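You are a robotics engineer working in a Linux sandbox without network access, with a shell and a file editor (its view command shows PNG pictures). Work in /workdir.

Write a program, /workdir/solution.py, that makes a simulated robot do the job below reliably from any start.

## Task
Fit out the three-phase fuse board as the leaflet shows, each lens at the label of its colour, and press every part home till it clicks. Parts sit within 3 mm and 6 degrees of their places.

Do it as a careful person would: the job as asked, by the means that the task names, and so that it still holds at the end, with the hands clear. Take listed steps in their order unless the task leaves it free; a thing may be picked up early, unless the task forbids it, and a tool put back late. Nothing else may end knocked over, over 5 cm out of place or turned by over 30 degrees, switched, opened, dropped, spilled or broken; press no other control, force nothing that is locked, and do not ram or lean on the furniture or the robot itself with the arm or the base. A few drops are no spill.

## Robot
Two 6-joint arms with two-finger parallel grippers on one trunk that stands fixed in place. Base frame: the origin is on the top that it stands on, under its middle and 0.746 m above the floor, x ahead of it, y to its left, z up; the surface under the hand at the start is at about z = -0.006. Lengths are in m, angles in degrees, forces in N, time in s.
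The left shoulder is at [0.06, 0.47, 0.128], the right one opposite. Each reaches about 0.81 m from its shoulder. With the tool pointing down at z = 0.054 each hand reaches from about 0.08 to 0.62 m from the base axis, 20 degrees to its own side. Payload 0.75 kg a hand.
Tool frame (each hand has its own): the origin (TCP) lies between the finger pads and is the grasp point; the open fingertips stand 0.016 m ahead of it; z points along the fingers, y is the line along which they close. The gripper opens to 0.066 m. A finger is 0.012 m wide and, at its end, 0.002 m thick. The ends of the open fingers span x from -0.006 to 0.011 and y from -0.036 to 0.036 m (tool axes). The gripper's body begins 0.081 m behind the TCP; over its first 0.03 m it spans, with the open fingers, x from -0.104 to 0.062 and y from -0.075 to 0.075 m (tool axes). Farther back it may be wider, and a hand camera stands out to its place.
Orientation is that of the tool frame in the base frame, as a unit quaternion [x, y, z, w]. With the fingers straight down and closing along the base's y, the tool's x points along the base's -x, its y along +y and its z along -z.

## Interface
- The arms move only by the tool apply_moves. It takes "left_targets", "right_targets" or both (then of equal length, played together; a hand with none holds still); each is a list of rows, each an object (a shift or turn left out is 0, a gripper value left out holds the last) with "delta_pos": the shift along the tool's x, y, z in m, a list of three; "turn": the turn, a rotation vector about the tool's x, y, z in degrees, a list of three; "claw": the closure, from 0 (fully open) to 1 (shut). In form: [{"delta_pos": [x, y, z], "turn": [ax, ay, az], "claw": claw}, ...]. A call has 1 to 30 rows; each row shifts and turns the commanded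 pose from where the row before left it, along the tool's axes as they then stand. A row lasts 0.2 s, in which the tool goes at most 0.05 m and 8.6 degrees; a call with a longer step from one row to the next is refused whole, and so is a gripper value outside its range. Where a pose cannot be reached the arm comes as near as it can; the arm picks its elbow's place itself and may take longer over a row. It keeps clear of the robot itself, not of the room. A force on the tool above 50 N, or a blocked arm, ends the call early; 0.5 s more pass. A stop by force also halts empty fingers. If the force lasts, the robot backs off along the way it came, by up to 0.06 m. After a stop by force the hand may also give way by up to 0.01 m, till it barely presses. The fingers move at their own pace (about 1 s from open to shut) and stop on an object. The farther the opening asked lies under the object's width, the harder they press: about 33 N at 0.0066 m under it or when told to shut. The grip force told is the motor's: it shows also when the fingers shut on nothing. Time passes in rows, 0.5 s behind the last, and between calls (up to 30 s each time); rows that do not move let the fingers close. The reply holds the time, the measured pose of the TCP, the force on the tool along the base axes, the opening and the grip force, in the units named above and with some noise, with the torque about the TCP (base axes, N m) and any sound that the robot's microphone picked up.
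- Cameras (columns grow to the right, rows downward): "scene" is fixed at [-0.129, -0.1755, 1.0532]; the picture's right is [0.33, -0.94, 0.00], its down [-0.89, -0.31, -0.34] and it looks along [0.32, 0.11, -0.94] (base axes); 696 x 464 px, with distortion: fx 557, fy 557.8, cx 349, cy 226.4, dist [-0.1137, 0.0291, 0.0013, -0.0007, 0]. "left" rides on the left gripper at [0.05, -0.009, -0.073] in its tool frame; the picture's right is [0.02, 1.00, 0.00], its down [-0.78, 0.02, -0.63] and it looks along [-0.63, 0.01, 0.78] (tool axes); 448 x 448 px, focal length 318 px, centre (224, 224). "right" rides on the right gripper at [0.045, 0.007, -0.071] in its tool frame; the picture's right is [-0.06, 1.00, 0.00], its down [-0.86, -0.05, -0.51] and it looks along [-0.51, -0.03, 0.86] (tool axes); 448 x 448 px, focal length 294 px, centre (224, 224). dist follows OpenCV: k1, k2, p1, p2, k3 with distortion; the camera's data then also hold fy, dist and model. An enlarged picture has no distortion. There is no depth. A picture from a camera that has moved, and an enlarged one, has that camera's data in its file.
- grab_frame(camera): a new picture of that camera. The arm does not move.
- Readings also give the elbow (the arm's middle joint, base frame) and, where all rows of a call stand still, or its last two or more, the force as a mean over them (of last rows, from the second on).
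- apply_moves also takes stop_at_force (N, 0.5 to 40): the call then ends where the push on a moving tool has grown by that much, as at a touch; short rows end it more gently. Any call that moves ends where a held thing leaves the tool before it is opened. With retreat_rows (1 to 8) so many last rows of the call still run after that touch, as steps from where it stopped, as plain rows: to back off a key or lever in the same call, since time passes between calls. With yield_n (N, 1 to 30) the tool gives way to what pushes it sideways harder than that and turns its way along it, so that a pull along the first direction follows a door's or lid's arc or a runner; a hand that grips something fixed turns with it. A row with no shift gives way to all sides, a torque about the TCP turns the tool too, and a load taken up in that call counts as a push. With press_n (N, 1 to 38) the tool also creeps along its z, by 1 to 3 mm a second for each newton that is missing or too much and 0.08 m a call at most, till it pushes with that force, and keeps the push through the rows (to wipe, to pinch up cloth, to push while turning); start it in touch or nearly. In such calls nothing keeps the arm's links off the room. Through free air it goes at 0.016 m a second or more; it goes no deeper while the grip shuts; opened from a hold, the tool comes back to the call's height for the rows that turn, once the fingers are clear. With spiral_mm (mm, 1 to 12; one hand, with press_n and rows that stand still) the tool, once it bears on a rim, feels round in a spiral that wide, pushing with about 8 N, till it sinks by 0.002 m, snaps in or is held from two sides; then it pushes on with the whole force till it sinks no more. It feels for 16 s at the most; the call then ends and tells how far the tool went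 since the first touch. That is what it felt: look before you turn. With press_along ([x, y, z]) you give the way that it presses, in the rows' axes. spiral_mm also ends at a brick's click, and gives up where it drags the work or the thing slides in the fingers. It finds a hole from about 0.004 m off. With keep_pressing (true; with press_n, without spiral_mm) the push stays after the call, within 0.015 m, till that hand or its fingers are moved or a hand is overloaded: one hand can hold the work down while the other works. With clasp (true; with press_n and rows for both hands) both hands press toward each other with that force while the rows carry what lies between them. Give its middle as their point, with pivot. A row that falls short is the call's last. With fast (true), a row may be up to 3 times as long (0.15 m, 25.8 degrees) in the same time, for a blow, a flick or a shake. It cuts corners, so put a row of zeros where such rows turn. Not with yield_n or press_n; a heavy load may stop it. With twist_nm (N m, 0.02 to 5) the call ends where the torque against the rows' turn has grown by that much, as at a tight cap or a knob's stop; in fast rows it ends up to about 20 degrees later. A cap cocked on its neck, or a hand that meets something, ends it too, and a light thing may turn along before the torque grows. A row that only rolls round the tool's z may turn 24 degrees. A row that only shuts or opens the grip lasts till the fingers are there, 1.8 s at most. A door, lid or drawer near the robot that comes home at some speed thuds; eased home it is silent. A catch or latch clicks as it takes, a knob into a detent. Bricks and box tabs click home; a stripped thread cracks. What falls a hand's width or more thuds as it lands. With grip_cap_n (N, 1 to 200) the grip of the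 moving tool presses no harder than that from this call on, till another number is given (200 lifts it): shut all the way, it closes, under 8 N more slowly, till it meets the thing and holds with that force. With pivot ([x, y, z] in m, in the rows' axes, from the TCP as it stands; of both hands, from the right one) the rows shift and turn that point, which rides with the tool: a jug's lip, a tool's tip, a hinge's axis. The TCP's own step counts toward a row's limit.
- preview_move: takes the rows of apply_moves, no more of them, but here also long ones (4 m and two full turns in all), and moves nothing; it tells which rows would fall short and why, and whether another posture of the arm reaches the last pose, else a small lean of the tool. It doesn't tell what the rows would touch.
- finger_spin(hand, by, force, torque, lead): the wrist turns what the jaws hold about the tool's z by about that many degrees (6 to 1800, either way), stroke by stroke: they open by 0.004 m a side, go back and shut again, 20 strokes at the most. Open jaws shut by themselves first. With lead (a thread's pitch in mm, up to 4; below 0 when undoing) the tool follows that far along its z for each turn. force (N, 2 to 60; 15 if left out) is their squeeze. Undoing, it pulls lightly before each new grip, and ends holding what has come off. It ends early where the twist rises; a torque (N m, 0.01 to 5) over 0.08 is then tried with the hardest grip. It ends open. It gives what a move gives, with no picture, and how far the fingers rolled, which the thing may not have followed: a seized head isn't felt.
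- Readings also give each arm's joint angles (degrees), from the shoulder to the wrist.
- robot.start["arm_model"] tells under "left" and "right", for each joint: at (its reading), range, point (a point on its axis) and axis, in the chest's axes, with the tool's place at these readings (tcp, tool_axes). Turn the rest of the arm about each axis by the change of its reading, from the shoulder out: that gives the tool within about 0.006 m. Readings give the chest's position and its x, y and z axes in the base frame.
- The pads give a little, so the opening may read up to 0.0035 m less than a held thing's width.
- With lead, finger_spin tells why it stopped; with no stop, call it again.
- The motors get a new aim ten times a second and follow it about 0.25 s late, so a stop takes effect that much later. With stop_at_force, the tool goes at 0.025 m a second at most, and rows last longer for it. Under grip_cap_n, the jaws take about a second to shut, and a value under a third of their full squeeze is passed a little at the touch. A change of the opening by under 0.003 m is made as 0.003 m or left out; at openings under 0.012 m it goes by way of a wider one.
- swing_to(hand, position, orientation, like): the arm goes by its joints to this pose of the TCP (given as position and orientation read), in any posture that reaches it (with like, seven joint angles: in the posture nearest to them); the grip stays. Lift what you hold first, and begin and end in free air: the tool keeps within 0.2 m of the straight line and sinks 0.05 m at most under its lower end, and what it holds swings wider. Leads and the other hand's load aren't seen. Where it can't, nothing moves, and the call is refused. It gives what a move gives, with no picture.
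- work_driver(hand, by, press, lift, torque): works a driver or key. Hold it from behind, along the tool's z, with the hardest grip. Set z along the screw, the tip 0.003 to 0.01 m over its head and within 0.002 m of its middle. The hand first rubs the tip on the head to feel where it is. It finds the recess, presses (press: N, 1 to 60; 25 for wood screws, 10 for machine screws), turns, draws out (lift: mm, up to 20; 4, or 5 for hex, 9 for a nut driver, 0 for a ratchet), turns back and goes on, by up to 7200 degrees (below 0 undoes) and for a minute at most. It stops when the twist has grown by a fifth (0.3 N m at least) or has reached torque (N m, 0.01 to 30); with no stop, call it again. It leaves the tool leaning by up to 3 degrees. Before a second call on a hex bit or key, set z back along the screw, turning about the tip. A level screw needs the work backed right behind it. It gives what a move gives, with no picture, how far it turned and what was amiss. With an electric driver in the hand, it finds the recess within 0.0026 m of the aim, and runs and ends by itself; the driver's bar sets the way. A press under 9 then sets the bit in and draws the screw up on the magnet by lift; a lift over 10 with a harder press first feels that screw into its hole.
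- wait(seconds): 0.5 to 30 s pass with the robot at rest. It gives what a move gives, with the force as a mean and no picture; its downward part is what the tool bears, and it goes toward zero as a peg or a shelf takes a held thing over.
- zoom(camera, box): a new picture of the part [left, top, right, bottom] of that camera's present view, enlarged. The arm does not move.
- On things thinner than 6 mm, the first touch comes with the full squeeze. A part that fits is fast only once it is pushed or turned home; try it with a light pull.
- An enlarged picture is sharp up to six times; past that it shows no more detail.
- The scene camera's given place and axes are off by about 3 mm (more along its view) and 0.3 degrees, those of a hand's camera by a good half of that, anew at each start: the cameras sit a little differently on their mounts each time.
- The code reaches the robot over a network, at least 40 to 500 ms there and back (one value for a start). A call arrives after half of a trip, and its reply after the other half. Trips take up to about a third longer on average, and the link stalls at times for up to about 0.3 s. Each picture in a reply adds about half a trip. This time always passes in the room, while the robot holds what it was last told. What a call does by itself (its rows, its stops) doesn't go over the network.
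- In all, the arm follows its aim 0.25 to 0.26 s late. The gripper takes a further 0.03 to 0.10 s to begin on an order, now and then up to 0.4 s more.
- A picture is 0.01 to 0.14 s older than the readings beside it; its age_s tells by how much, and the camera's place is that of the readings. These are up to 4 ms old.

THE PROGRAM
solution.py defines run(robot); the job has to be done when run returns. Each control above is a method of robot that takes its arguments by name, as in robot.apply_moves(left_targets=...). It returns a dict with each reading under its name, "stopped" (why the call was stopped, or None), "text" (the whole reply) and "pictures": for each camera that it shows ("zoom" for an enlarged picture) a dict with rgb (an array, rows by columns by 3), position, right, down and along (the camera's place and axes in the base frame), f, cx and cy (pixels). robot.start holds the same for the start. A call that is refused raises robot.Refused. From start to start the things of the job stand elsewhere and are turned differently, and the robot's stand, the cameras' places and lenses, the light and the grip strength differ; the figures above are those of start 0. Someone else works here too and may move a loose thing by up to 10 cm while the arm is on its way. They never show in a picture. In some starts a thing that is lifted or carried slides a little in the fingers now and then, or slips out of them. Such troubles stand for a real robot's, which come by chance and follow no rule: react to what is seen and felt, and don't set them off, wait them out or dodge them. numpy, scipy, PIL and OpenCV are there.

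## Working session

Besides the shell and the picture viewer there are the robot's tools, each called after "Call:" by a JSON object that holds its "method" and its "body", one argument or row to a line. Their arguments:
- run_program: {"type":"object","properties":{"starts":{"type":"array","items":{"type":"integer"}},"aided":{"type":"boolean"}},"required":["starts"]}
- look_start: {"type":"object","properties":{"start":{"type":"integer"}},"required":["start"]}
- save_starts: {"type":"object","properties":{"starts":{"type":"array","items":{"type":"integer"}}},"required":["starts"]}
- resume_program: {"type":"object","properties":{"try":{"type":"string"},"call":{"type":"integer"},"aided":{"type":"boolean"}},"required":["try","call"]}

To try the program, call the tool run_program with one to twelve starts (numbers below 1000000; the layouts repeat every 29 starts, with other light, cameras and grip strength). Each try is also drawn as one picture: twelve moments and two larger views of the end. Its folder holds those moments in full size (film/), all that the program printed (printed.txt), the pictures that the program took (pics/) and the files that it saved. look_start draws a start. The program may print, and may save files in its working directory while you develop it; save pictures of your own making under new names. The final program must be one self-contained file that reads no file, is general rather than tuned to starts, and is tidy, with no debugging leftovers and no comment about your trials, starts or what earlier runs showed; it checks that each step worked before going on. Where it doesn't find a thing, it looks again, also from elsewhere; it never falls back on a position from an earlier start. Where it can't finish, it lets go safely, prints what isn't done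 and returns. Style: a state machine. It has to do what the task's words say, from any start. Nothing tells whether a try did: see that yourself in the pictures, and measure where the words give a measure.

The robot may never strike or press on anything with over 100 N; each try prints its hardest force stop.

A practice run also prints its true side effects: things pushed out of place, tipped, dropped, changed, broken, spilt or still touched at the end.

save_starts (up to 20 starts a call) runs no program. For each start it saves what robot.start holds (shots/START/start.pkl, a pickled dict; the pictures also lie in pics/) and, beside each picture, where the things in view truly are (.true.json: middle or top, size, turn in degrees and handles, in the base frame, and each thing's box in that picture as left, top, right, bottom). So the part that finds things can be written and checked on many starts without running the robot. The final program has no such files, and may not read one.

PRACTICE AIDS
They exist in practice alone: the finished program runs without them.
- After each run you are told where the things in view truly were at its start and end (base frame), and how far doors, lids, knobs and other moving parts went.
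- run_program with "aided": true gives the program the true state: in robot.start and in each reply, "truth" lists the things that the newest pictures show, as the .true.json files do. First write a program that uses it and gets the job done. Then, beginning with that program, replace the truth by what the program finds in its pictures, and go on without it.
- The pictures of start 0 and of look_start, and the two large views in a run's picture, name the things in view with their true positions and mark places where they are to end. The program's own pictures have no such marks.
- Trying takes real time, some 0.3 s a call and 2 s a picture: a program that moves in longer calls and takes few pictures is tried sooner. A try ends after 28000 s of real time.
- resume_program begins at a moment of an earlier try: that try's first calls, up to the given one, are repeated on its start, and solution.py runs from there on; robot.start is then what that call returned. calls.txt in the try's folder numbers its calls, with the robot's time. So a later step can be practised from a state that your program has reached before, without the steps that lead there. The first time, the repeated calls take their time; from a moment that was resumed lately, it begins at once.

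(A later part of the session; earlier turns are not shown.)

```bash
cd /workdir && wc -l src/*.py && for s in 0 14 4 28 9 16; do echo "== $s"; grep -E "PRINT|END" runs/014_start$s/log.txt | cut -c1-200 | tail -8; done
```

```text
   94 src/a_geom.py
  103 src/b_shape.py
  103 src/c_models.py
  211 src/d_view.py
   77 src/e_kin.py
  208 src/f_arm.py
   97 src/g_terrain.py
  114 src/h_parts.py
  152 src/i_bench.py
  198 src/j_routes.py
  517 src/k_job.py
 1874 total
== 0
  PRINT All twelve parts have clicked home.
  END 933.5 cpu 94.9 real 1027.1 pics 129
== 14
  PRINT All twelve parts have clicked home.
  END 749.2 cpu 95.9 real 899.4 pics 133
== 4
  PRINT All twelve parts have clicked home.
  END 760.0 cpu 87.2 real 895.0 pics 119
== 28
  PRINT Not fitted (counted from the left): fuse carrier 1, fuse carrier 2, lens 1, lens 2, lens 3
  END 1484.6 cpu 121.0 real 1475.0 pics 194
== 9
  PRINT Not fitted (counted from the left): lens 1
  END 1404.8 cpu 228.0 real 1448.9 pics 291
== 16
  PRINT grasp: the right arm was stopped
  PRINT All twelve parts have clicked home.
  END 1164.7 cpu 196.3 real 1320.8 pics 257
```

```bash
cd /workdir && cat src/k_job.py
```

```text
# ---------------------------------------------------------------- the job

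ORDER = ("base", "lamp", "carrier", "lens")
LAID_OUT = {"base": 1, "carrier": 1, "lamp": -1, "lens": -1}  # the side of the board on which each kind is racked
NAMES = {"base": "fuse base", "lamp": "lamp body", "carrier": "fuse carrier", "lens": "lens"}
CARRIES = {"base": "carrier", "lamp": "lens"}
NO_LOAD = np.zeros((0, 3))


class Mishap(Exception):
    """A step has not gone as it should."""


class Job:
    """The state machine: each state is a method that does one step, checks it and returns the next state.

    part is the part being worked on, column the column that it goes to, arm the arm that has it
    and hold the tool's pose in the part's frame.
    """

    def __init__(self, robot):
        self.robot = robot
        self.arms = [Arm(robot, "left"), Arm(robot, "right")]
        self.bench = self.routes = self.part = self.arm = self.attempt = None
        self.holding = False
        self.label_votes = np.zeros((3, 3))
        self.mishaps = self.looks = self.picks = 0

    def run(self):
        state = self.locate
        while state:
            note('STATE', state.__name__)  #D
            try:
                state = state()
            except (Mishap, self.robot.Refused) as trouble:
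                print(f"{state.__name__}: {trouble}")
                self.mishaps += 1
                state = self.recover if self.mishaps < 30 else None
        self.report()

    # ------------------------------------------------------------ moving

    def travel(self, arm, goal, opening=None, alone=True):
        """Takes an arm over everything to these joint readings, after parking the other one."""
        for other in self.arms:
            if alone and other is not arm and np.abs(other.q - other.home).max() > 5:
                self.travel(other, other.home, alone=False)
        carrying = self.holding and arm is self.arm
        load = apply(inv(self.hold), self.routes.shape.hull) if carrying else NO_LOAD
        terrain = Terrain(self.bench.table[2, 3], self.bench.things + self.bench.clutter(self.part if self.holding else None))
        if not arm.glide(clear_path(arm, goal, terrain, load), opening=opening, rest=2):
            raise Mishap(f"the {arm.side} arm was stopped on its way")
        if not arm.aim_known:
            arm.swing(goal)

    def reach(self, arm, T, **options):
        """Travels to a pose of the tool."""
        q, room = arm.joints(T)
        self.attempt = arm, T
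        if room < -3:
            raise Mishap(f"a pose is out of the {arm.side} arm's reach")
        self.travel(arm, q, **options)

    def move(self, arm, T, **options):
        """Goes straight to a pose of the tool."""
        self.attempt = arm, T
        if not arm.line(T, **options):
            raise Mishap(f"the {arm.side} arm was stopped")

    def let_go(self, arm, width):
        """Opens the fingers and draws the hand back."""
        arm.send(opening=width + CLEARANCE, rest=2)
        self.holding = False
        self.move(arm, arm.T @ shift(-STANDOFF * Z), rest=1)

    # ------------------------------------------------------------ measuring

    def fit_board(self, view, starts, shift_px, turn_deg, prior):
        """The best fit of the board near any of these poses."""
        board = self.bench.board
        poses = [T for start in starts for T in coarse_poses(board, start, view, view.covered, shift_px, turn_deg, 0.05)]
        return max((Fit(board, T, [view], prior, (12, 6, 3)) for T in poses), key=lambda fit: fit.support)

    def read_labels(self, view, board):
        """Adds what a picture tells of the labels' colours."""
        for column, y in enumerate(COLUMNS):
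            patch = np.array(list(itertools.product(LABEL_ROW + np.arange(-4, 5), y + np.arange(-18, 19), [0])))
            pixels = view.project(apply(board, patch * self.bench.scale * MM))
            if view.free(pixels, view.covered).all():
                self.label_votes[column] += np.percentile(colourfulness(tints(sample(view.rgb, pixels[None])[0])), 70, axis=0)

    def label_colours(self):
        return max(itertools.permutations(range(3)), key=lambda colours: self.label_votes[range(3), colours].sum())

    def refit(self, view, T, reach, turn_deg, prior):
        """The best sighting of the part within reach mm of the pose T."""
        shape = self.routes.shape
        size = view.magnification(apply(T, shape.middle))
        turn_deg = 0 if self.part.kind in ROUND and T[2, 2] ** 2 > 0.95 else turn_deg
        poses = [T] + coarse_poses(shape, T, view, view.covered, reach * size, turn_deg, 0.07)
        return max((Sighting(self.part.kind, shape, each, view, prior) for each in poses), key=lambda each: each.evidence)

    def check_grip(self):
        if self.arm.opening < 0.008:
            raise Mishap(f"the {NAMES[self.part.kind]} is not in the fingers")

    def measure_hold(self):
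        """Finds how the part sits in the fingers; returns the picture, with the part as covered.

        Between the pads it can only have shifted along them and turned about the line on which they close.
        """
        self.check_grip()
        arm, shape, kind = self.arm, self.routes.shape, self.part.kind
        view = arm.look()
        pads, axes = arm.T @ shift(PAD), np.kron(np.eye(2), arm.T[:3, :3])
        slide = shift(-PAD) @ inv(self.hold) @ self.planned_hold @ shift(PAD)

        def sighting(spread, pitch=0, x=0, z=0):
            further = pose(rot((rotvec(slide)[1] + pitch) * Y), slide[:3, 3] * [1, 0, 1] + [x * MM, 0, z * MM])
            wobble = 2 if kind in ROUND else 0.6
            prior = certainty(np.array([spread, 0.3, spread]) * MM, [wobble, spread, wobble])
            return Sighting(kind, shape, pads @ further @ shift(-PAD) @ inv(self.planned_hold), view, axes @ prior @ axes.T)

        best = sighting(2.5 if self.hold is self.planned_hold else 0.6)
        if best.score < 0.85:
            slid = max((sighting(3, pitch, x, z) for pitch in (-24, -12, 0, 12, 24)
                        for x, z in ((0, 0), (-5, 0), (5, 0), (0, 5), (0, -4))), key=lambda each: each.score)
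            best = slid if slid.score > best.score + 0.08 else best
        note('hold', best.score, (shift(-PAD) @ inv(arm.T) @ best.T @ self.planned_hold @ shift(PAD))[:3, 3] / MM, rotvec(inv(arm.T) @ best.T @ self.planned_hold), (arm.opening - self.width) / MM); self.dbg = [(shape, best.T)]  #D
        if best.score < 0.55:
            show(view, self.dbg, 'badhold')  #D
            raise Mishap(f"the {NAMES[kind]} cannot be made out in the fingers")
        if self.hold is self.planned_hold: show(view, self.dbg, 'hold')  #D
        self.hold, self.part.T = inv(best.T) @ arm.T, best.T
        view.covered |= view.silhouette(shape, best.T, 5)
        return view

    def measure_board(self, view, near):
        """Finds the board as this arm sees it from here; near: it was just measured from close by."""
        if near:
            fit = Fit(self.bench.board, self.board, [view], certainty(0.001, 0.3), (6, 3))
        else:
            fit = self.fit_board(view, [self.bench.T], 25, 3, certainty(0.004, 0.8))
        note('board', fit.support, fit.seen, (fit.T - self.bench.T)[:3, 3] / MM, rotvec(inv(self.bench.T) @ fit.T)); show(view, [(self.bench.board, fit.T)] + self.dbg, 'board')  #D
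        if fit.support < 0.5 or fit.seen < 150:
            raise Mishap("the board cannot be made out")
        self.board = fit.T

    def seat(self, height=0.0):
        """The part's pose at that height over its seat."""
        return self.board @ self.place @ shift(height * Z)

    def height(self):
        """How high the held part stands over its seat."""
        return (inv(self.seat()) @ self.arm.T @ inv(self.hold))[2, 3]

    # ------------------------------------------------------------ states: finding things

    def locate(self):
        """Finds the board from above."""
        for arm in self.arms:
            arm.swing(arm.home)
            if not arm.find_fingertips():
                arm.swing(arm.home + [-30 * np.sign(arm.kin.shoulder[1]), 0, 0, 0, 0, 40])
                arm.find_fingertips()
        middle, scale = shift([0.34, 0, 0.049]), 0.96
        self.bench = Bench(self.arms, Calibration(self.arms, shift(-0.04 * X) @ middle, scale))
        for y, arm in itertools.product((0, -0.12, 0.12), self.arms):
            self.travel(arm, viewpoint(arm, middle[:3, 3] + y * Y, 0.36, self.bench.fixed)[0])
            view = arm.look()
            starts = [shift((y + aside) * Y) @ middle for aside in np.arange(-0.2, 0.21, 0.1)]
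            fit = self.fit_board(view, starts, 50, 15, certainty(0.02, 4))
            note('find', fit.support); show(view, [(self.bench.board, fit.T)], 'find')  #D
            if fit.support > 0.82:
                calibration = Calibration(self.arms, pose(fit.T[:3, :3], [*fit.T[:2, 3], middle[2, 3]]), scale)
                if calibration.learn(view, fit, scale):
                    self.bench = Bench(self.arms, calibration)
                    return self.calibrate
        print("The board was not found.")
        return self.finish

    def calibrate(self):
        """Looks at the board from several sides with each arm, to learn the arms' errors and the labels' colours."""
        bench = self.bench
        for arm in self.arms:
            side, good = np.sign(arm.kin.shoulder[1]), 0
            for distance, x, y in ((0.32, 0.4, 0), (0.2, 0.1, -0.7), (0.2, -0.2, 0), (0.34, 0, -0.2), (0.26, 0.3, -0.3), (0.3, 0, 0)):
                target = bench.T[:3, 3] + 0.02 * side * Y
                self.travel(arm, viewpoint(arm, target, distance, bench.fixed, np.array([x, y * side, -1]))[0])
                view = arm.look()
                fit = self.fit_board(view, [bench.T], *((40, 5) if good else (64, 12)), certainty(0.02, 4))
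                if fit.support > 0.83 and bench.calibration.learn(view, fit, bench.scale):
                    self.read_labels(view, fit.T)
                    bench.rebuild()
                    good += 1
                else: show(view, [(bench.board, fit.T)], 'badcal')  #D
                note('cal', arm.side, fit.support, good, bench.calibration.surprise, bench.T[:3, 3] / MM, bench.scale * 100, arm.errors[:6])  #D
                if good == 3:
                    break
        note('labels', self.label_colours(), self.label_votes.ravel())  #D
        return self.survey

    def survey(self):
        """Looks at the racks on either side of the board and at the leaflet's ends behind them."""
        for arm in self.arms[::-1]:
            side = int(np.sign(arm.kin.shoulder[1]))
            focus = apply(self.bench.T, np.array([0.13, 0.24 * side, -0.04]))
            self.travel(arm, viewpoint(arm, focus, 0.33, self.bench.fixed)[0])
            view = arm.look()
            self.bench.find_leaflet(view, side)
            self.bench.scan(view, focus)
        while len(self.bench.parts) < 12 and self.looks < 10:
            self.search([kind for kind in ORDER if sum(part.kind == kind for part in self.bench.parts) < 3])
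        self.looks = 0
        compare(self)  #D
        return self.choose

    def search(self, kinds=None):
        """Looks where a missing part most likely lies."""
        self.looks += 1
        focus = self.bench.likeliest([LAID_OUT[kind] for kind in kinds or [self.routes.kind]])
        way = rot(137 * self.looks * Z) @ [min(0.03 * self.looks, 0.3), 0, -1]
        views = [viewpoint(arm, focus, 0.33, self.bench.fixed, way) for arm in self.arms]
        index = np.argmin([cost + 25 * norm(focus - arm.kin.shoulder) for arm, (_, cost) in zip(self.arms, views)])
        note('search', focus, index, views[index][1])  #D
        self.travel(self.arms[index], views[index][0], WIDEST)
        self.bench.scan(self.arms[index].look(), focus)
        return self.choose

    def choose(self):
        """Picks the next part, its column and how to take it."""
        bench = self.bench
        vacant = [(kind, column) for kind in ORDER for column in range(3) if (kind, column) not in bench.fitted]
        if self.looks > 20 or self.picks > 60 or self.mishaps > 20:
            return self.finish
        if self.latched() < len(bench.fitted):
            return self.secure
        if not vacant:
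            return self.finish
        kind = vacant[0][0]
        columns = [column for each, column in vacant if each == kind]
        if self.routes is None or self.routes.kind != kind:
            self.routes = Routes(kind, bench, self.arms)
        parts = [part for part in bench.parts if part.kind == kind]
        picks = {(part, column): self.routes.best_pick(part, column) for part in parts for column in columns
                 if kind != "lens" or part.colour == self.label_colours()[column]}
        picks = {pair: pick for pair, pick in picks.items() if np.isfinite(pick[0])}
        if not picks:
            for part in parts:
                bench.forget(part)
            return self.search
        pairings = [list(zip(order, columns)) for order in itertools.permutations(parts + [None] * 2, len(columns))]
        pairing = min(pairings, key=lambda pairs: sum(picks[pair][0] if pair in picks else 1000 for pair in pairs))
        self.part, self.column = min((pair for pair in pairing if pair in picks),
                                     key=lambda pair: (pair[0] is not self.part, max(picks[pair][0], 25), LAID_OUT[kind] * COLUMNS[pair[1]]))
        _, self.arm, spin, self.hold, self.width = picks[self.part, self.column]
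        self.part.T = self.part.T @ spin
        note('choose', kind, self.column, _, self.arm.side, bench.middle(self.part), 'tilt', angle(self.part.T[:3, 2], Z), desc(self.hold), 'lean', lean(self.part.T @ self.hold))  #D
        return self.approach

    # ------------------------------------------------------------ states: taking and carrying

    def approach(self):
        """Brings the open hand before the part and makes sure that it still lies there."""
        arm, part = self.arm, self.part
        self.picks += 1
        self.reach(arm, part.T @ self.hold @ shift(-STANDOFF * Z), opening=WIDEST)
        view = arm.look()
        sighting = self.refit(view, part.T, 16, 12, certainty(0.01, 3 if part.kind in ROUND else 8))
        change = difference(sighting.T, part.T)
        note('refit', sighting.score, sighting.evidence, sighting.share, change[:3] / MM, np.degrees(change[3:])); show(view, [(self.routes.shape, sighting.T)], 'refit')  #D
        if sighting.score < 0.66 or sighting.share < 0.5 or sighting.colour != part.colour:
            self.bench.forget(part)
            return self.search
        part.T = sighting.T
        return self.grasp if self.routes.still_good(part, arm, self.hold, self.width) else self.choose

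    def close_on(self, arm, T, width):
        """Moves the open fingers round the part and shuts them; returns whether they hold it as planned."""
        self.move(arm, T @ shift(-0.032 * Z), opening=width + CLEARANCE, learn=True)
        self.move(arm, T @ shift(-0.02 * Z), learn=True)
        note('pre', (inv(T) @ arm.T)[:3, 3] / MM)  #D
        self.move(arm, T, pace=0.007)
        note('at', (inv(T) @ arm.T)[:3, 3] / MM, rotvec(inv(T) @ arm.T), arm.force)  #D
        if norm(difference(T, arm.T)[:3]) > 0.006:
            return False
        arm.send(opening=0, rest=2)
        note('closed', arm.opening / MM, width / MM)  #D
        return -0.004 < arm.opening - width < 0.002

    def grasp(self):
        """Takes the part and lifts it."""
        arm = self.arm
        if not self.close_on(arm, self.part.T @ self.hold, self.width):
            arm.failures.append(arm.T)
            self.let_go(arm, max(self.width, arm.opening))
            self.bench.forget(self.part)
            return self.search
        self.holding, self.planned_hold, self.looks, self.tries = True, self.hold, 0, 0
        self.move(arm, shift(STANDOFF * Z) @ arm.T, rest=1)
        return self.route

    def route(self):
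        """Decides by how the part is held whether it goes to its seat, to the table or to the other hand."""
        self.measure_hold()
        fit, put, give = self.routes.next_steps(self.part, self.column, self.arm, self.hold, self.width)
        note('route', fit[0], put[0], give[0])  #D
        self.place, self.placement, self.meeting = self.bench.seat(self.part.kind, self.column) @ fit[1], put[1:], give[1:]
        return (self.align, self.set_down, self.hand_over)[np.argmin([fit[0] + 1000 * (self.tries >= 3), put[0], give[0]])]

    def set_down(self):
        """Puts the part on the table, to take it anew."""
        arm, (release, rest) = self.arm, self.placement
        note('set down', release[:3, 3], angle(release[:3, 2], Z), lean(release @ self.hold))  #D
        self.reach(arm, shift(0.03 * Z) @ release @ self.hold)
        self.check_grip()
        self.move(arm, shift(0.012 * Z) @ release @ self.hold, learn=True)
        self.move(arm, shift(-0.005 * Z) @ release @ self.hold, pace=0.005)
        note('down', (arm.T - release @ self.hold)[:3, 3] / MM, arm.force)  #D
        self.part.T = rest
        self.let_go(arm, self.width)
        return self.choose

    def hand_over(self):
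        """Holds the part out and takes it with the other hand."""
        giver, taker, (meeting, hold, width) = self.arm, self.routes.other(self.arm), self.meeting
        note('meet', desc(self.hold), desc(hold), giver.joints(meeting @ self.hold), taker.joints(meeting @ hold))  #D
        self.reach(giver, meeting @ self.hold)
        self.measure_hold()
        self.reach(taker, self.part.T @ hold @ shift(-STANDOFF * Z), opening=WIDEST, alone=False)
        view = taker.look()
        view.covered |= view.silhouette(finger_shape(giver.opening), giver.T)
        sighting = self.refit(view, self.part.T, 20, 6, certainty(0.01, 3))
        note('refit', sighting.score, sighting.evidence, sighting.share, (sighting.T - self.part.T)[:3, 3] / MM); show(view, [(self.routes.shape, sighting.T), (finger_shape(giver.opening), giver.T)], 'meet')  #D
        if sighting.score < 0.55 or not self.close_on(taker, sighting.T @ hold, width):
            raise Mishap("the other hand could not take the part")
        width, self.arm, self.width = self.width, taker, width
        self.hold = self.planned_hold = hold
        giver.send(opening=width + CLEARANCE, rest=2)
        self.move(giver, giver.T @ shift(-STANDOFF * Z))
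        self.travel(giver, giver.home, alone=False)
        return self.route

    # ------------------------------------------------------------ states: fitting

    def align(self):
        """Brings the part just over its seat, by pictures that show both."""
        arm, hull = self.arm, self.routes.shape.hull
        self.entry = ENTRY[self.part.kind] * self.bench.scale * MM
        self.tries += 1
        self.board = self.bench.T
        self.reach(arm, self.seat(max(self.entry + 0.02, 0.04)) @ self.hold)
        note('hover', arm.side, arm.q, 'lean', lean(arm.T))  #D
        self.measure_board(self.measure_hold(), near=False)
        foot = hull[hull[:, 2] < hull[:, 2].min() + MM]
        for _ in range(3):
            self.move(arm, self.seat(self.entry + 0.011) @ self.hold, learn=True)
            self.move(arm, self.seat(self.entry + 0.008) @ self.hold, learn=True)
            self.move(arm, self.seat(self.entry + 0.006) @ self.hold, learn=True)
            _r = inv(self.seat()) @ arm.T @ inv(self.hold)  #D
            self.measure_board(self.measure_hold(), near=True)
            miss = norm((apply(inv(self.seat()) @ self.part.T, foot) - foot)[:, :2]).max()
            note('miss', miss / MM, 'kin', _r[:3, 3] / MM, 'seen', (inv(self.seat()) @ self.part.T)[:3, 3] / MM, rotvec(inv(self.seat()) @ self.part.T))  #D
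            if miss < 2 * MM:
                return self.insert
        raise Mishap(f"the {NAMES[self.part.kind]} does not come over its seat")

    def insert(self):
        """Lowers the part into its seat, feeling for it a little to the sides if need be, and presses it home."""
        arm = self.arm
        ahead = unit(np.cross(arm.T[:3, 1], Z))
        for along, across in ((0, 0), (1.5, 0), (-1.5, 0), (0, 1.2), (0, -1.2), (3, 0), (-3, 0))[:1 + 2 * self.tries]:
            aside = shift((along * ahead + across * np.cross(Z, ahead)) * MM)
            for height in (0.004, 0.002):
                self.move(arm, aside @ self.seat(self.entry + height) @ self.hold, learn=True)
            note('peck', along, across, (inv(aside @ self.seat()) @ arm.T @ inv(self.hold))[:3, 3] / MM, self.entry / MM)  #D
            if self.push(aside, self.entry - 0.003):
                self.let_go(arm, self.width)
                self.tries = 0
                return self.verify
            self.move(arm, self.seat(self.entry + 0.009) @ self.hold, learn=True)
            self.move(arm, self.seat(self.entry + 0.006) @ self.hold, learn=True)
            self.measure_board(self.measure_hold(), near=True)
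        raise Mishap(f"the {NAMES[self.part.kind]} does not enter its seat")

    def latched(self):
        return sum(arm.latched for arm in self.arms)

    def push(self, aside, rim):
        """Goes down in small steps, pressing harder where the part resists, until it clicks; then eases off.

        Returns False, without having pressed hard, if the part stops above the height rim.
        """
        arm, latched, force, stuck = self.arm, self.latched(), 0, False
        for _ in range(25):
            before = self.height()
            if before < rim - 0.002:
                aside = shift((arm.T @ inv(self.hold) - self.seat(before))[:3, 3] * [0.7, 0.7, 0])
            step = 0.0015 if stuck else 0.003 if before > rim else np.clip(before + 0.001, 0.003, 0.007)
            strain = arm.strain(-force * Z, self.seat()[:3, 3])
            if not arm.line(aside @ self.seat(before - step) @ self.hold, strain=strain):
                return self.height() < rim
            note('push', force, arm.force, (inv(self.seat()) @ arm.T @ inv(self.hold))[:3, 3] / MM, rotvec(inv(self.seat()) @ arm.T @ inv(self.hold)))  #D
            stuck = before - self.height() < 0.0012
            if self.latched() > latched or arm.force[2] > 41 or force > 55:
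                break
            if self.height() > rim:
                if stuck and force >= 8:
                    return False
                force += 4 * stuck
            elif stuck or self.height() < 0.002:
                force += np.clip(0.7 * (43 - arm.force[2]), 3, 11)
        arm.send([arm.aim - strain * share * max(1 - 6 / max(force, 1), 0) for share in (0.5, 1)])
        return True

    def verify(self):
        """Checks in a picture that the part sits in its seat, and that it has clicked and stayed fast."""
        bench, part = self.bench, self.part
        shape = Shape(*showing(part.kind), bench.scale)
        part.T = self.seat()
        view = self.arm.look()
        fingers, view.covered = view.covered, view.covered | view.silhouette(shape, self.seat(), 8)
        self.dbg = [(shape, self.seat())]  #D
        self.measure_board(view, near=False)
        view.covered = fingers
        sighting = Sighting(part.kind, shape, self.seat(), view, certainty(0.001, 1))
        offset = (inv(self.seat()) @ sighting.T)[:3, 3]
        clicked = self.latched() > len(bench.fitted)
        note('verify', part.kind, clicked, sighting.score, offset / MM)  #D
        if sighting.score > (0.3 if clicked else 0.55) and norm(offset[:2]) < 0.004:
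            if clicked:
                bench.parts.remove(part)
                bench.fitted.append((part.kind, self.column))
                bench.rebuild()
                return self.choose
            if self.tries < 3:
                return self.press
        bench.forget(part)
        return self.search

    def press_on(self, kind, column):
        """Presses on a part in its seat from above, with the fingertips."""
        self.arm, self.hold, opening = best_press(self.bench, self.arms, kind, column)
        arm, self.place, self.board = self.arm, self.bench.seat(kind, column), self.bench.T
        self.reach(arm, self.seat(0.04) @ self.hold, opening=WIDEST)
        view = arm.look()
        view.covered |= view.silhouette(self.bench.shapes[kind], self.seat(), 15)
        self.measure_board(view, near=False)
        self.move(arm, self.seat(0.025) @ self.hold, opening=opening, learn=True, rest=3)
        self.move(arm, self.seat(0.014) @ self.hold, learn=True)
        self.move(arm, self.seat(0.011) @ self.hold, learn=True)
        self.push(np.eye(4), np.inf)
        self.move(arm, self.seat(0.04) @ self.hold)
        arm.send(opening=WIDEST, rest=2)

    def press(self):
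        """Presses home a part that sits in its seat but is not fast."""
        self.tries += 1
        self.press_on(self.part.kind, self.column)
        return self.verify

    def secure(self):
        """Presses on the fitted parts again, the latest first, after one was heard to pop loose."""
        self.mishaps += 5
        fitted = self.bench.fitted
        for kind, column in fitted[::-1]:
            if self.latched() < len(fitted) and (CARRIES.get(kind), column) not in fitted:
                self.press_on(kind, column)
        return self.choose

    # ------------------------------------------------------------ states: trouble and the end

    def recover(self):
        """Gets the hands into free air after a mishap and takes stock."""
        if self.routes is None:
            for arm in self.arms:
                arm.line(shift(0.04 * Z) @ arm.T)
            return self.locate if self.mishaps < 4 else None
        if self.attempt:
            self.attempt[0].failures.append(self.attempt[1])
        if self.holding and self.arm.opening < 0.008:
            self.holding, self.part.T = False, self.arm.T @ inv(self.hold)
            self.bench.forget(self.part)
        for arm in sorted(self.arms, key=lambda each: each is self.arm):
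            if np.abs(arm.q - arm.home).max() < 5:
                continue
            if not (self.holding and arm is self.arm):
                arm.send(opening=arm.opening + CLEARANCE, rest=2)
                arm.line(arm.T @ shift(-0.03 * Z))
            if arm.T[2, 3] < 0.15:
                arm.follow([arm.q - [0, raised, 0, 0, 0, 0] for raised in (1.5, 3, 4.5)])
            arm.swing(arm.q)
        if not self.holding:
            return self.choose
        self.tries += 1
        if self.tries < 5 and self.mishaps <= 20:
            return self.route
        self.placement = self.routes.next_steps(self.part, self.column, self.arm, self.hold, self.width)[1][1:]
        return self.set_down

    def finish(self):
        """Parks both hands clear of the board."""
        for arm in self.arms:
            self.travel(arm, arm.home, WIDEST, alone=False)

    def report(self):
        fitted = self.bench.fitted if self.bench else []
        missing = [f"{NAMES[kind]} {column + 1}" for kind in ORDER for column in range(3) if (kind, column) not in fitted]
        print("Not fitted (counted from the left): " + ", ".join(missing) if missing else "All twelve parts have clicked home.")


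def run(robot):
    robot = Spy(robot)  #D
    Job(robot).run()
    robot.close()  #D
```

```bash
cd /workdir && cat src/f_arm.py src/g_terrain.py
```

```text
# ---------------------------------------------------------------- an arm

WIDEST = 0.066
SAG = np.array([0, 0.148, 0.14, 0.6, 0.45, 0])          # degrees per N m of weight
STICK = np.array([0.33, 0.12, 0.11, 0.13, 0.11, 0.27])  # degrees by which friction holds a joint back
STICK_LOADED = np.array([0, 0.083, 0.08, 0, 0, 0])      # more of that per N m of weight
STIFFNESS = np.array([43, 265, 227, 10, 37, 10])        # N m per radian


class Arm:
    """Moves one arm to true poses, allowing for its joints' play, sag and friction.

    errors holds the joints' offsets (degrees), the shift of the arm's foot (m) and the shift (m)
    and turn (rad) of the camera on the hand. The calibration keeps it up to date.
    """

    def __init__(self, robot, side):
        self.robot, self.side = robot, side
        model, chest = robot.start["arm_model"][side], np.array(robot.start["chest position"])
        self.kin = Kinematics(model, chest)
        tool = pose(Rotation.from_matrix(np.transpose(model["tool_axes"])).as_matrix(), model["tcp"] + chest)
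        self.mount = inv(tool) @ View(robot.start["pictures"][side]).T
        self.errors = np.zeros(15)
        self.bias, self.drift = np.zeros((2, 6)), np.zeros(6)
        self.latched, self.failures = 0, []
        self.read(robot.start)
        self.aim, self.aim_known = self.q.copy(), False
        self.home = self.joints(pose(DOWN, self.kin.shoulder + [0.19, 0, 0.1]))[0]

    def read(self, reply):
        self.reply = reply
        axes = Rotation.from_quat(reply[self.side + "_orientation"]).as_matrix()
        self.q = self.kin.joints(pose(axes, reply[self.side + "_position"]))[0]
        self.force = np.array(reply[self.side + "_force"])
        self.opening = reply[self.side + "_opening"]

    def call(self, control, **arguments):
        """Calls the robot, and counts the parts that are heard to click home or to pop loose."""
        reply = getattr(self.robot, control)(**arguments)
        sounds = " ".join(line for line in reply["text"].splitlines() if line.startswith("heard"))
        self.latched += sounds.count("snap") + sounds.count("click") - sounds.count("pop")
        return reply

    def true_pose(self, q, errors=None):
        errors = self.errors if errors is None else errors
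        return shift(errors[6:9]) @ self.kin.tool(q + errors[:6])

    def camera_pose(self, q, errors=None):
        errors = self.errors if errors is None else errors
        return self.true_pose(q, errors) @ nudged(self.mount, errors[9:])

    @property
    def T(self):
        return self.true_pose(self.q)

    def joints(self, T):
        """The readings at which the tool truly stands at T, and their room in degrees."""
        q, room = self.kin.joints(shift(-self.errors[6:9]) @ T)
        q = q - self.errors[:6]
        return q, np.minimum(room, np.minimum(q - self.kin.limits[:, 0], self.kin.limits[:, 1] - q).min(-1))

    def lag(self, q, way):
        """How far the joints rest from their aims after going that way (-1 to 1 each)."""
        weight = self.kin.gravity(q)
        learnt = (self.bias[0] * (1 - way) + self.bias[1] * (1 + way)) / 2
        return SAG * weight - way * (STICK + STICK_LOADED * np.abs(weight)) + learnt + self.drift

    def send(self, aims=(), opening=None, rest=0, **options):
        """Aims the joints at each of these in turn, a row each; returns whether all rows ran."""
        poses = self.kin.tool([self.aim] + list(aims))
        limit = 3 if options.get("fast") else 1
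        rows = []
        for A, B in zip(poses, poses[1:]):
            n = int(max(norm(B[:3, 3] - A[:3, 3]) / 0.049, norm(rotvec(inv(A) @ B)) / 8.5) / limit) + 1
            way = between(A, B, np.linspace(0, 1, n + 1))
            rows += [{"delta_pos": D[:3, 3].tolist(), "turn": rotvec(D).tolist()} for D in inv(way[:-1]) @ way[1:]]
        rows += [{"delta_pos": [0, 0, 0]} for _ in range(rest)]
        if opening is not None:
            rows[0]["claw"] = float(np.clip(1 - opening / WIDEST, 0, 1))
        self.aim = np.array(aims[-1]) if len(aims) else self.aim
        for first in range(0, len(rows), 30):
            self.read(self.call("apply_moves", **{self.side + "_targets": rows[first:first + 30]}, **options))
            if self.reply["stopped"] or "out of reach" in self.reply["text"]:
                self.aim, self.aim_known = self.q.copy(), False
                return False
        return True

    def follow(self, path, learn=False, strain=0, **options):
        """Takes the joints through these readings, a row each; in free air it can learn their lag.

        strain is added to the aims, to make the tool push.
        """
        path = np.asarray(path)
        ahead = path[np.minimum(np.arange(len(path)) + 1, len(path) - 1)]
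        way = np.tanh((ahead - np.vstack([self.q, self.q, path])[:len(path)]) / 0.06)
        self.drift = self.drift * 0.88 ** len(path)
        start = [self.q - self.lag(self.q, way[0])] if len(path) > 1 else np.zeros((0, 6))
        done = self.send(np.vstack([start, path - self.lag(path, way)]) + strain, **options)
        if done and learn:
            miss = np.clip(self.q - path[-1], -0.5, 0.5)
            self.bias = np.clip(self.bias + 0.12 * miss * np.clip([-way[-1], way[-1]], 0, 1), -0.5, 0.5)
            self.drift = self.drift + 0.7 * miss * np.abs(way[-1])
        return done

    def strain(self, force, point):
        """By how much the aims must lead the joints for the tool to push with that force at a point."""
        wrench = np.r_[force, np.cross(point - self.T[:3, 3], force)]
        return np.degrees(self.kin.jacobian(self.q).T @ wrench / STIFFNESS)

    def line(self, T, pace=0.012, **options):
        """Goes straight to T, pace metres a row."""
        step = difference(T, self.T)
        n = int(max(norm(step[:3]) / pace, np.degrees(norm(step[3:])) / 7)) + 1
        return self.follow(self.joints(between(self.T, T, np.arange(1, n + 1) / n))[0], **options)

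    def glide(self, path, **options):
        """Runs along a path of joint readings, easing in and out."""
        path = np.vstack([self.q, path])
        poses = self.kin.tool(path)
        steps = np.max([norm(np.diff(poses[:, :3, 3], axis=0)) / 0.05, norm(rotvec(inv(poses[:-1]) @ poses[1:])) / 15,
                        np.abs(np.diff(path, axis=0) / [9, 8, 9, 14, 12, 18]).max(1)], 0)
        gone = np.r_[0, np.cumsum(steps + 1e-9)]
        rows = np.arange(int(gone[-1]) + 3)
        progress = np.cumsum(np.minimum(np.minimum(rows, rows[::-1]) + 0.7, 2.5))
        places = progress / progress[-1] * gone[-1]
        return self.follow(np.transpose([np.interp(places, gone, joint) for joint in path.T]), fast=True, **options)

    def swing(self, q):
        """Aims the joints afresh, so that the aim is known again."""
        aim = q - self.lag(q, np.tanh((q - self.q) / 0.06))
        T = self.kin.tool(aim)
        self.read(self.call("swing_to", hand=self.side, position=T[:3, 3].tolist(), like=self.kin.as_read(aim),
                            orientation=Rotation.from_matrix(T[:3, :3]).as_quat().tolist()))
        self.aim, self.aim_known = aim, not self.reply["stopped"]

    def look(self, box=None):
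        """A picture from the hand's camera, or an enlarged part of one."""
        if box is None:
            view = View(self.call("grab_frame", camera=self.side)["pictures"][self.side])
        else:
            view = View(self.call("zoom", camera=self.side, box=[int(v) for v in box])["pictures"]["zoom"])
        self.q = self.kin.joints(view.T @ inv(self.mount))[0]
        view.arm, view.q, view.T = self, self.q, self.camera_pose(self.q)
        view.covered = view.silhouette(finger_shape(self.opening), self.T, view.f / 50)
        return view

    def find_fingertips(self):
        """Learns from a picture of the open fingers where the camera truly sits on the hand."""
        view = self.look()
        view.T, view.covered = self.mount, np.ones_like(view.covered)
        for side in SIDES:
            tip = view.project(np.array([2.7 * MM, side * self.opening / 2, 17 * MM]))
            cv2.circle(view.covered, tuple(tip.astype(int).tolist()), 45, 0, -1)
        fit = Fit(finger_shape(self.opening), np.eye(4), [view], certainty(0.004, 0.2), (14, 7, 3))
        note('tips', self.side, fit.support, fit.T[:3, 3] / MM)  #D
        if fit.support > 0.7:
            self.errors[9:12] = -fit.T[:3, 3]
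        return fit.support > 0.7


class Calibration:
    """Estimates the board's place and size together with the arms' errors (a Kalman filter)."""

    ARM_SPREAD = np.r_[0.5, 0.5, 0.6, 2.5, 2.5, 3, [3 * MM] * 3, [0.5 * MM] * 3, [np.radians(0.2)] * 3]

    def __init__(self, arms, board, scale):
        self.arms = list(arms)
        self.state = np.r_[board[:3, 3], rotvec(board)[2], scale, arms[0].errors, arms[1].errors]
        self.covariance = np.diag(np.r_[0.015, 0.015, 0.008, 2, 0.03, self.ARM_SPREAD, self.ARM_SPREAD] ** 2)

    @property
    def board(self):
        return pose(rot(self.state[3] * Z), self.state[:3])

    @property
    def scale(self):
        return self.state[4]

    def errors(self, state, arm):
        first = 5 + 15 * self.arms.index(arm)
        return state[first:first + 15]

    def learn(self, view, fit, scale):
        """Takes in a fit of the board, made at that scale; returns whether it was credible."""
        arm, seen = view.arm, inv(view.T) @ fit.T

        def mismatch(state):
            found = pose(seen[:3, :3], seen[:3, 3] * state[4] / scale)
            return difference(arm.camera_pose(view.q, self.errors(state, arm)) @ found,
                              pose(rot(state[3] * Z), state[:3]))

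        lever = np.eye(6)
        lever[:3, 3:] = -skew(fit.T[:3, 3] - view.T[:3, 3])
        noise = inv(fit.information / 2 + certainty(0.1, 30)) + lever @ inv(certainty(1.1 * MM, 0.25)) @ lever.T
        miss = mismatch(self.state)
        slopes = np.array([(mismatch(self.state + 1e-5 * e) - miss) / 1e-5 for e in np.eye(len(self.state))]).T
        weight = inv(slopes @ self.covariance @ slopes.T + noise)
        self.surprise = miss @ weight @ miss
        if self.surprise > 50:
            return False
        gain = self.covariance @ slopes.T @ weight
        self.state = self.state - gain @ miss
        self.covariance = self.covariance - gain @ slopes @ self.covariance
        for each in self.arms:
            each.errors = self.errors(self.state, each)
        return True


# ---------------------------------------------------------------- keeping clear

class Terrain:
    """The heights of the things on the table, on a grid."""

    CELL, CORNER, SIZE = 2.5 * MM, np.array([-0.25, -0.9]), np.array([460, 720])

    def __init__(self, level, things):
        heights = np.full(self.SIZE, level, np.float32)
        for shape, T in things:
            for corners, planes in zip(shape.corners, shape.planes):
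                window = tuple(slice(index.min(), index.max() + 1) for index in self.cells(apply(T, corners)))
                places = np.moveaxis(np.mgrid[window], 0, -1) * self.CELL + self.CORNER
                planes = planes @ inv(T) + [0, 0, 1e-9, 0]
                cuts = -(places @ planes[:, :2].T + planes[:, 3]) / planes[:, 2]
                top, bottom = cuts[..., planes[:, 2] > 0].min(-1), cuts[..., planes[:, 2] < 0].max(-1)
                heights[window] = np.maximum(heights[window], np.where(top > bottom, top, level))
        self.maps = {0: heights}

    def cells(self, points):
        index = np.clip((points[..., :2] - self.CORNER) / self.CELL + 0.5, 0, self.SIZE - 1).astype(int)
        return index[..., 0], index[..., 1]

    def height(self, points, margin=0):
        """The height of the highest thing within margin mm of each point."""
        if margin not in self.maps:
            self.maps[margin] = grown(self.maps[0], margin * MM / self.CELL)
        return self.maps[margin][self.cells(points)]

    def depth(self, points, margin=0):
        """How far the lowest of a set of points lies under that height."""
        return (self.height(points, margin) - points[..., 2]).max(-1)


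def ring(corners, z):
    """Points round a level polygon that is mirrored in y."""
    corners = np.array(corners + [(x, -y) for x, y in corners[::-1]], float)
    points = [np.linspace(a, b, int(norm(b - a) / 25) + 1, endpoint=False)
              for a, b in zip(corners, np.roll(corners, -1, 0))]
    return np.insert(np.vstack(points), 2, z, 1)


HAND_POINTS = MM * np.vstack([ring([(28, 60), (-26, 60)], -50), ring([(62, 18), (25, 75), (-35, 75)], -70),
                              ring([(-50, 70), (-108, 32)], -86), ring([(35, 50), (-112, 32)], -140),
                              ring([(40, 40), (-40, 40)], -200)])
# Balls round the hand (x, y, z, radius) that have to keep clear of the robot's feet.
HAND_BALLS = MM * np.array([(0, 36, 10, 13), (0, -36, 10, 13), (15, 68, -104, 31), (15, -68, -104, 31),
                            (-66, 0, -113, 53), (8, 0, -167, 33)])


def body_gap(arm, q):
    """How far the hand keeps from its arm's foot and from the mast's."""
    balls = apply(arm.kin.tool(q), HAND_BALLS[:, :3])
    posts = ((arm.kin.shoulder[:2], 0.017, 0.117), (arm.kin.shoulder[:2], 0.094, 0.064), (0, 0.068, 0.047))
    return np.min([np.hypot(norm(balls[..., :2] - place), np.maximum(balls[..., 2] - top, 0)) - radius - HAND_BALLS[:, 3]
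                   for place, top, radius in posts], (0, -1))


def finger_points(opening):
    """Points on the two fingers, for one opening or for each of several."""
    tip, root = FINGER[0].reshape(2, 4, 3)
    levels = tip + np.array([0, 0.1, 0.22, 0.38, 0.62, 1])[:, None, None] * (root - tip)
    points = MM * np.concatenate([levels, (levels[:, :2] + levels[:, 2:]) / 2], 1).reshape(-1, 3)
    points = points + np.asarray(opening)[..., None, None] / 2 * Y
    return np.concatenate([points, points * [1, -1, 1]], -2)


def clear_path(arm, goal, terrain, load):
    """Joint readings that lead to goal, with the shoulder raised so far that the hand passes over things."""
    points = np.vstack([HAND_POINTS, finger_points(WIDEST), load])
    raises = np.arange(0, 40, 1.5)[:, None] * np.eye(6)[1]
    straight = np.linspace(arm.q, goal, 30)
    bulge = np.sin(np.linspace(0, np.pi, 30))[:, None] * [0, 1, 1, 1, 1, 0]
    found = []
    for drawn_in in (0, 0.4, 0.8):
        paths = (straight + drawn_in * bulge * (arm.home - straight))[:, None] - raises
        depths = np.maximum(terrain.depth(apply(arm.true_pose(paths), points), 18), -body_gap(arm, paths)) + 0.014
        costs = 1000 * np.maximum(depths, 0) + raises[:, 1] / 10 + 1000 * (paths[..., 1] < arm.kin.limits[1, 0] + 3)
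        best = costs.argmin(1)
        best = np.minimum(np.maximum.accumulate(best), np.maximum.accumulate(best[::-1])[::-1])
        found.append((costs.min(1).max() + 2 * drawn_in, paths[np.arange(30), best]))
    path = min(found, key=lambda each: each[0])[1]
    return np.vstack([np.maximum(path, arm.kin.limits[:, 0] + 2), goal])


def viewpoint(arm, target, distance, terrain, way=-Z):
    """Joint readings at which the hand's camera looks at target about that way, and their cost."""
    leans = [0 * Z] + [rot(a * Z) @ X * lean for lean in (12, 24, 36) for a in range(0, 360, 30)]
    R = (rot(leans)[:, None] @ rot(np.arange(0, 360, 20)[:, None] * Z) @ DOWN).reshape(-1, 3, 3)
    rays = R @ unit(np.array([0, -0.2, 1]))
    tools = pose(R, target - distance * rays) @ inv(arm.mount)
    q, room = arm.joints(tools)
    blocked = terrain.depth(apply(tools, np.vstack([HAND_POINTS, finger_points(WIDEST)])), 18) > -0.02
    costs = angle(rays, way) + 0.08 * np.abs(q - arm.q).max(1) + 1000 * (blocked | (room < 8) | (body_gap(arm, q) < 0.02))
    return q[costs.argmin()], costs.min()
```

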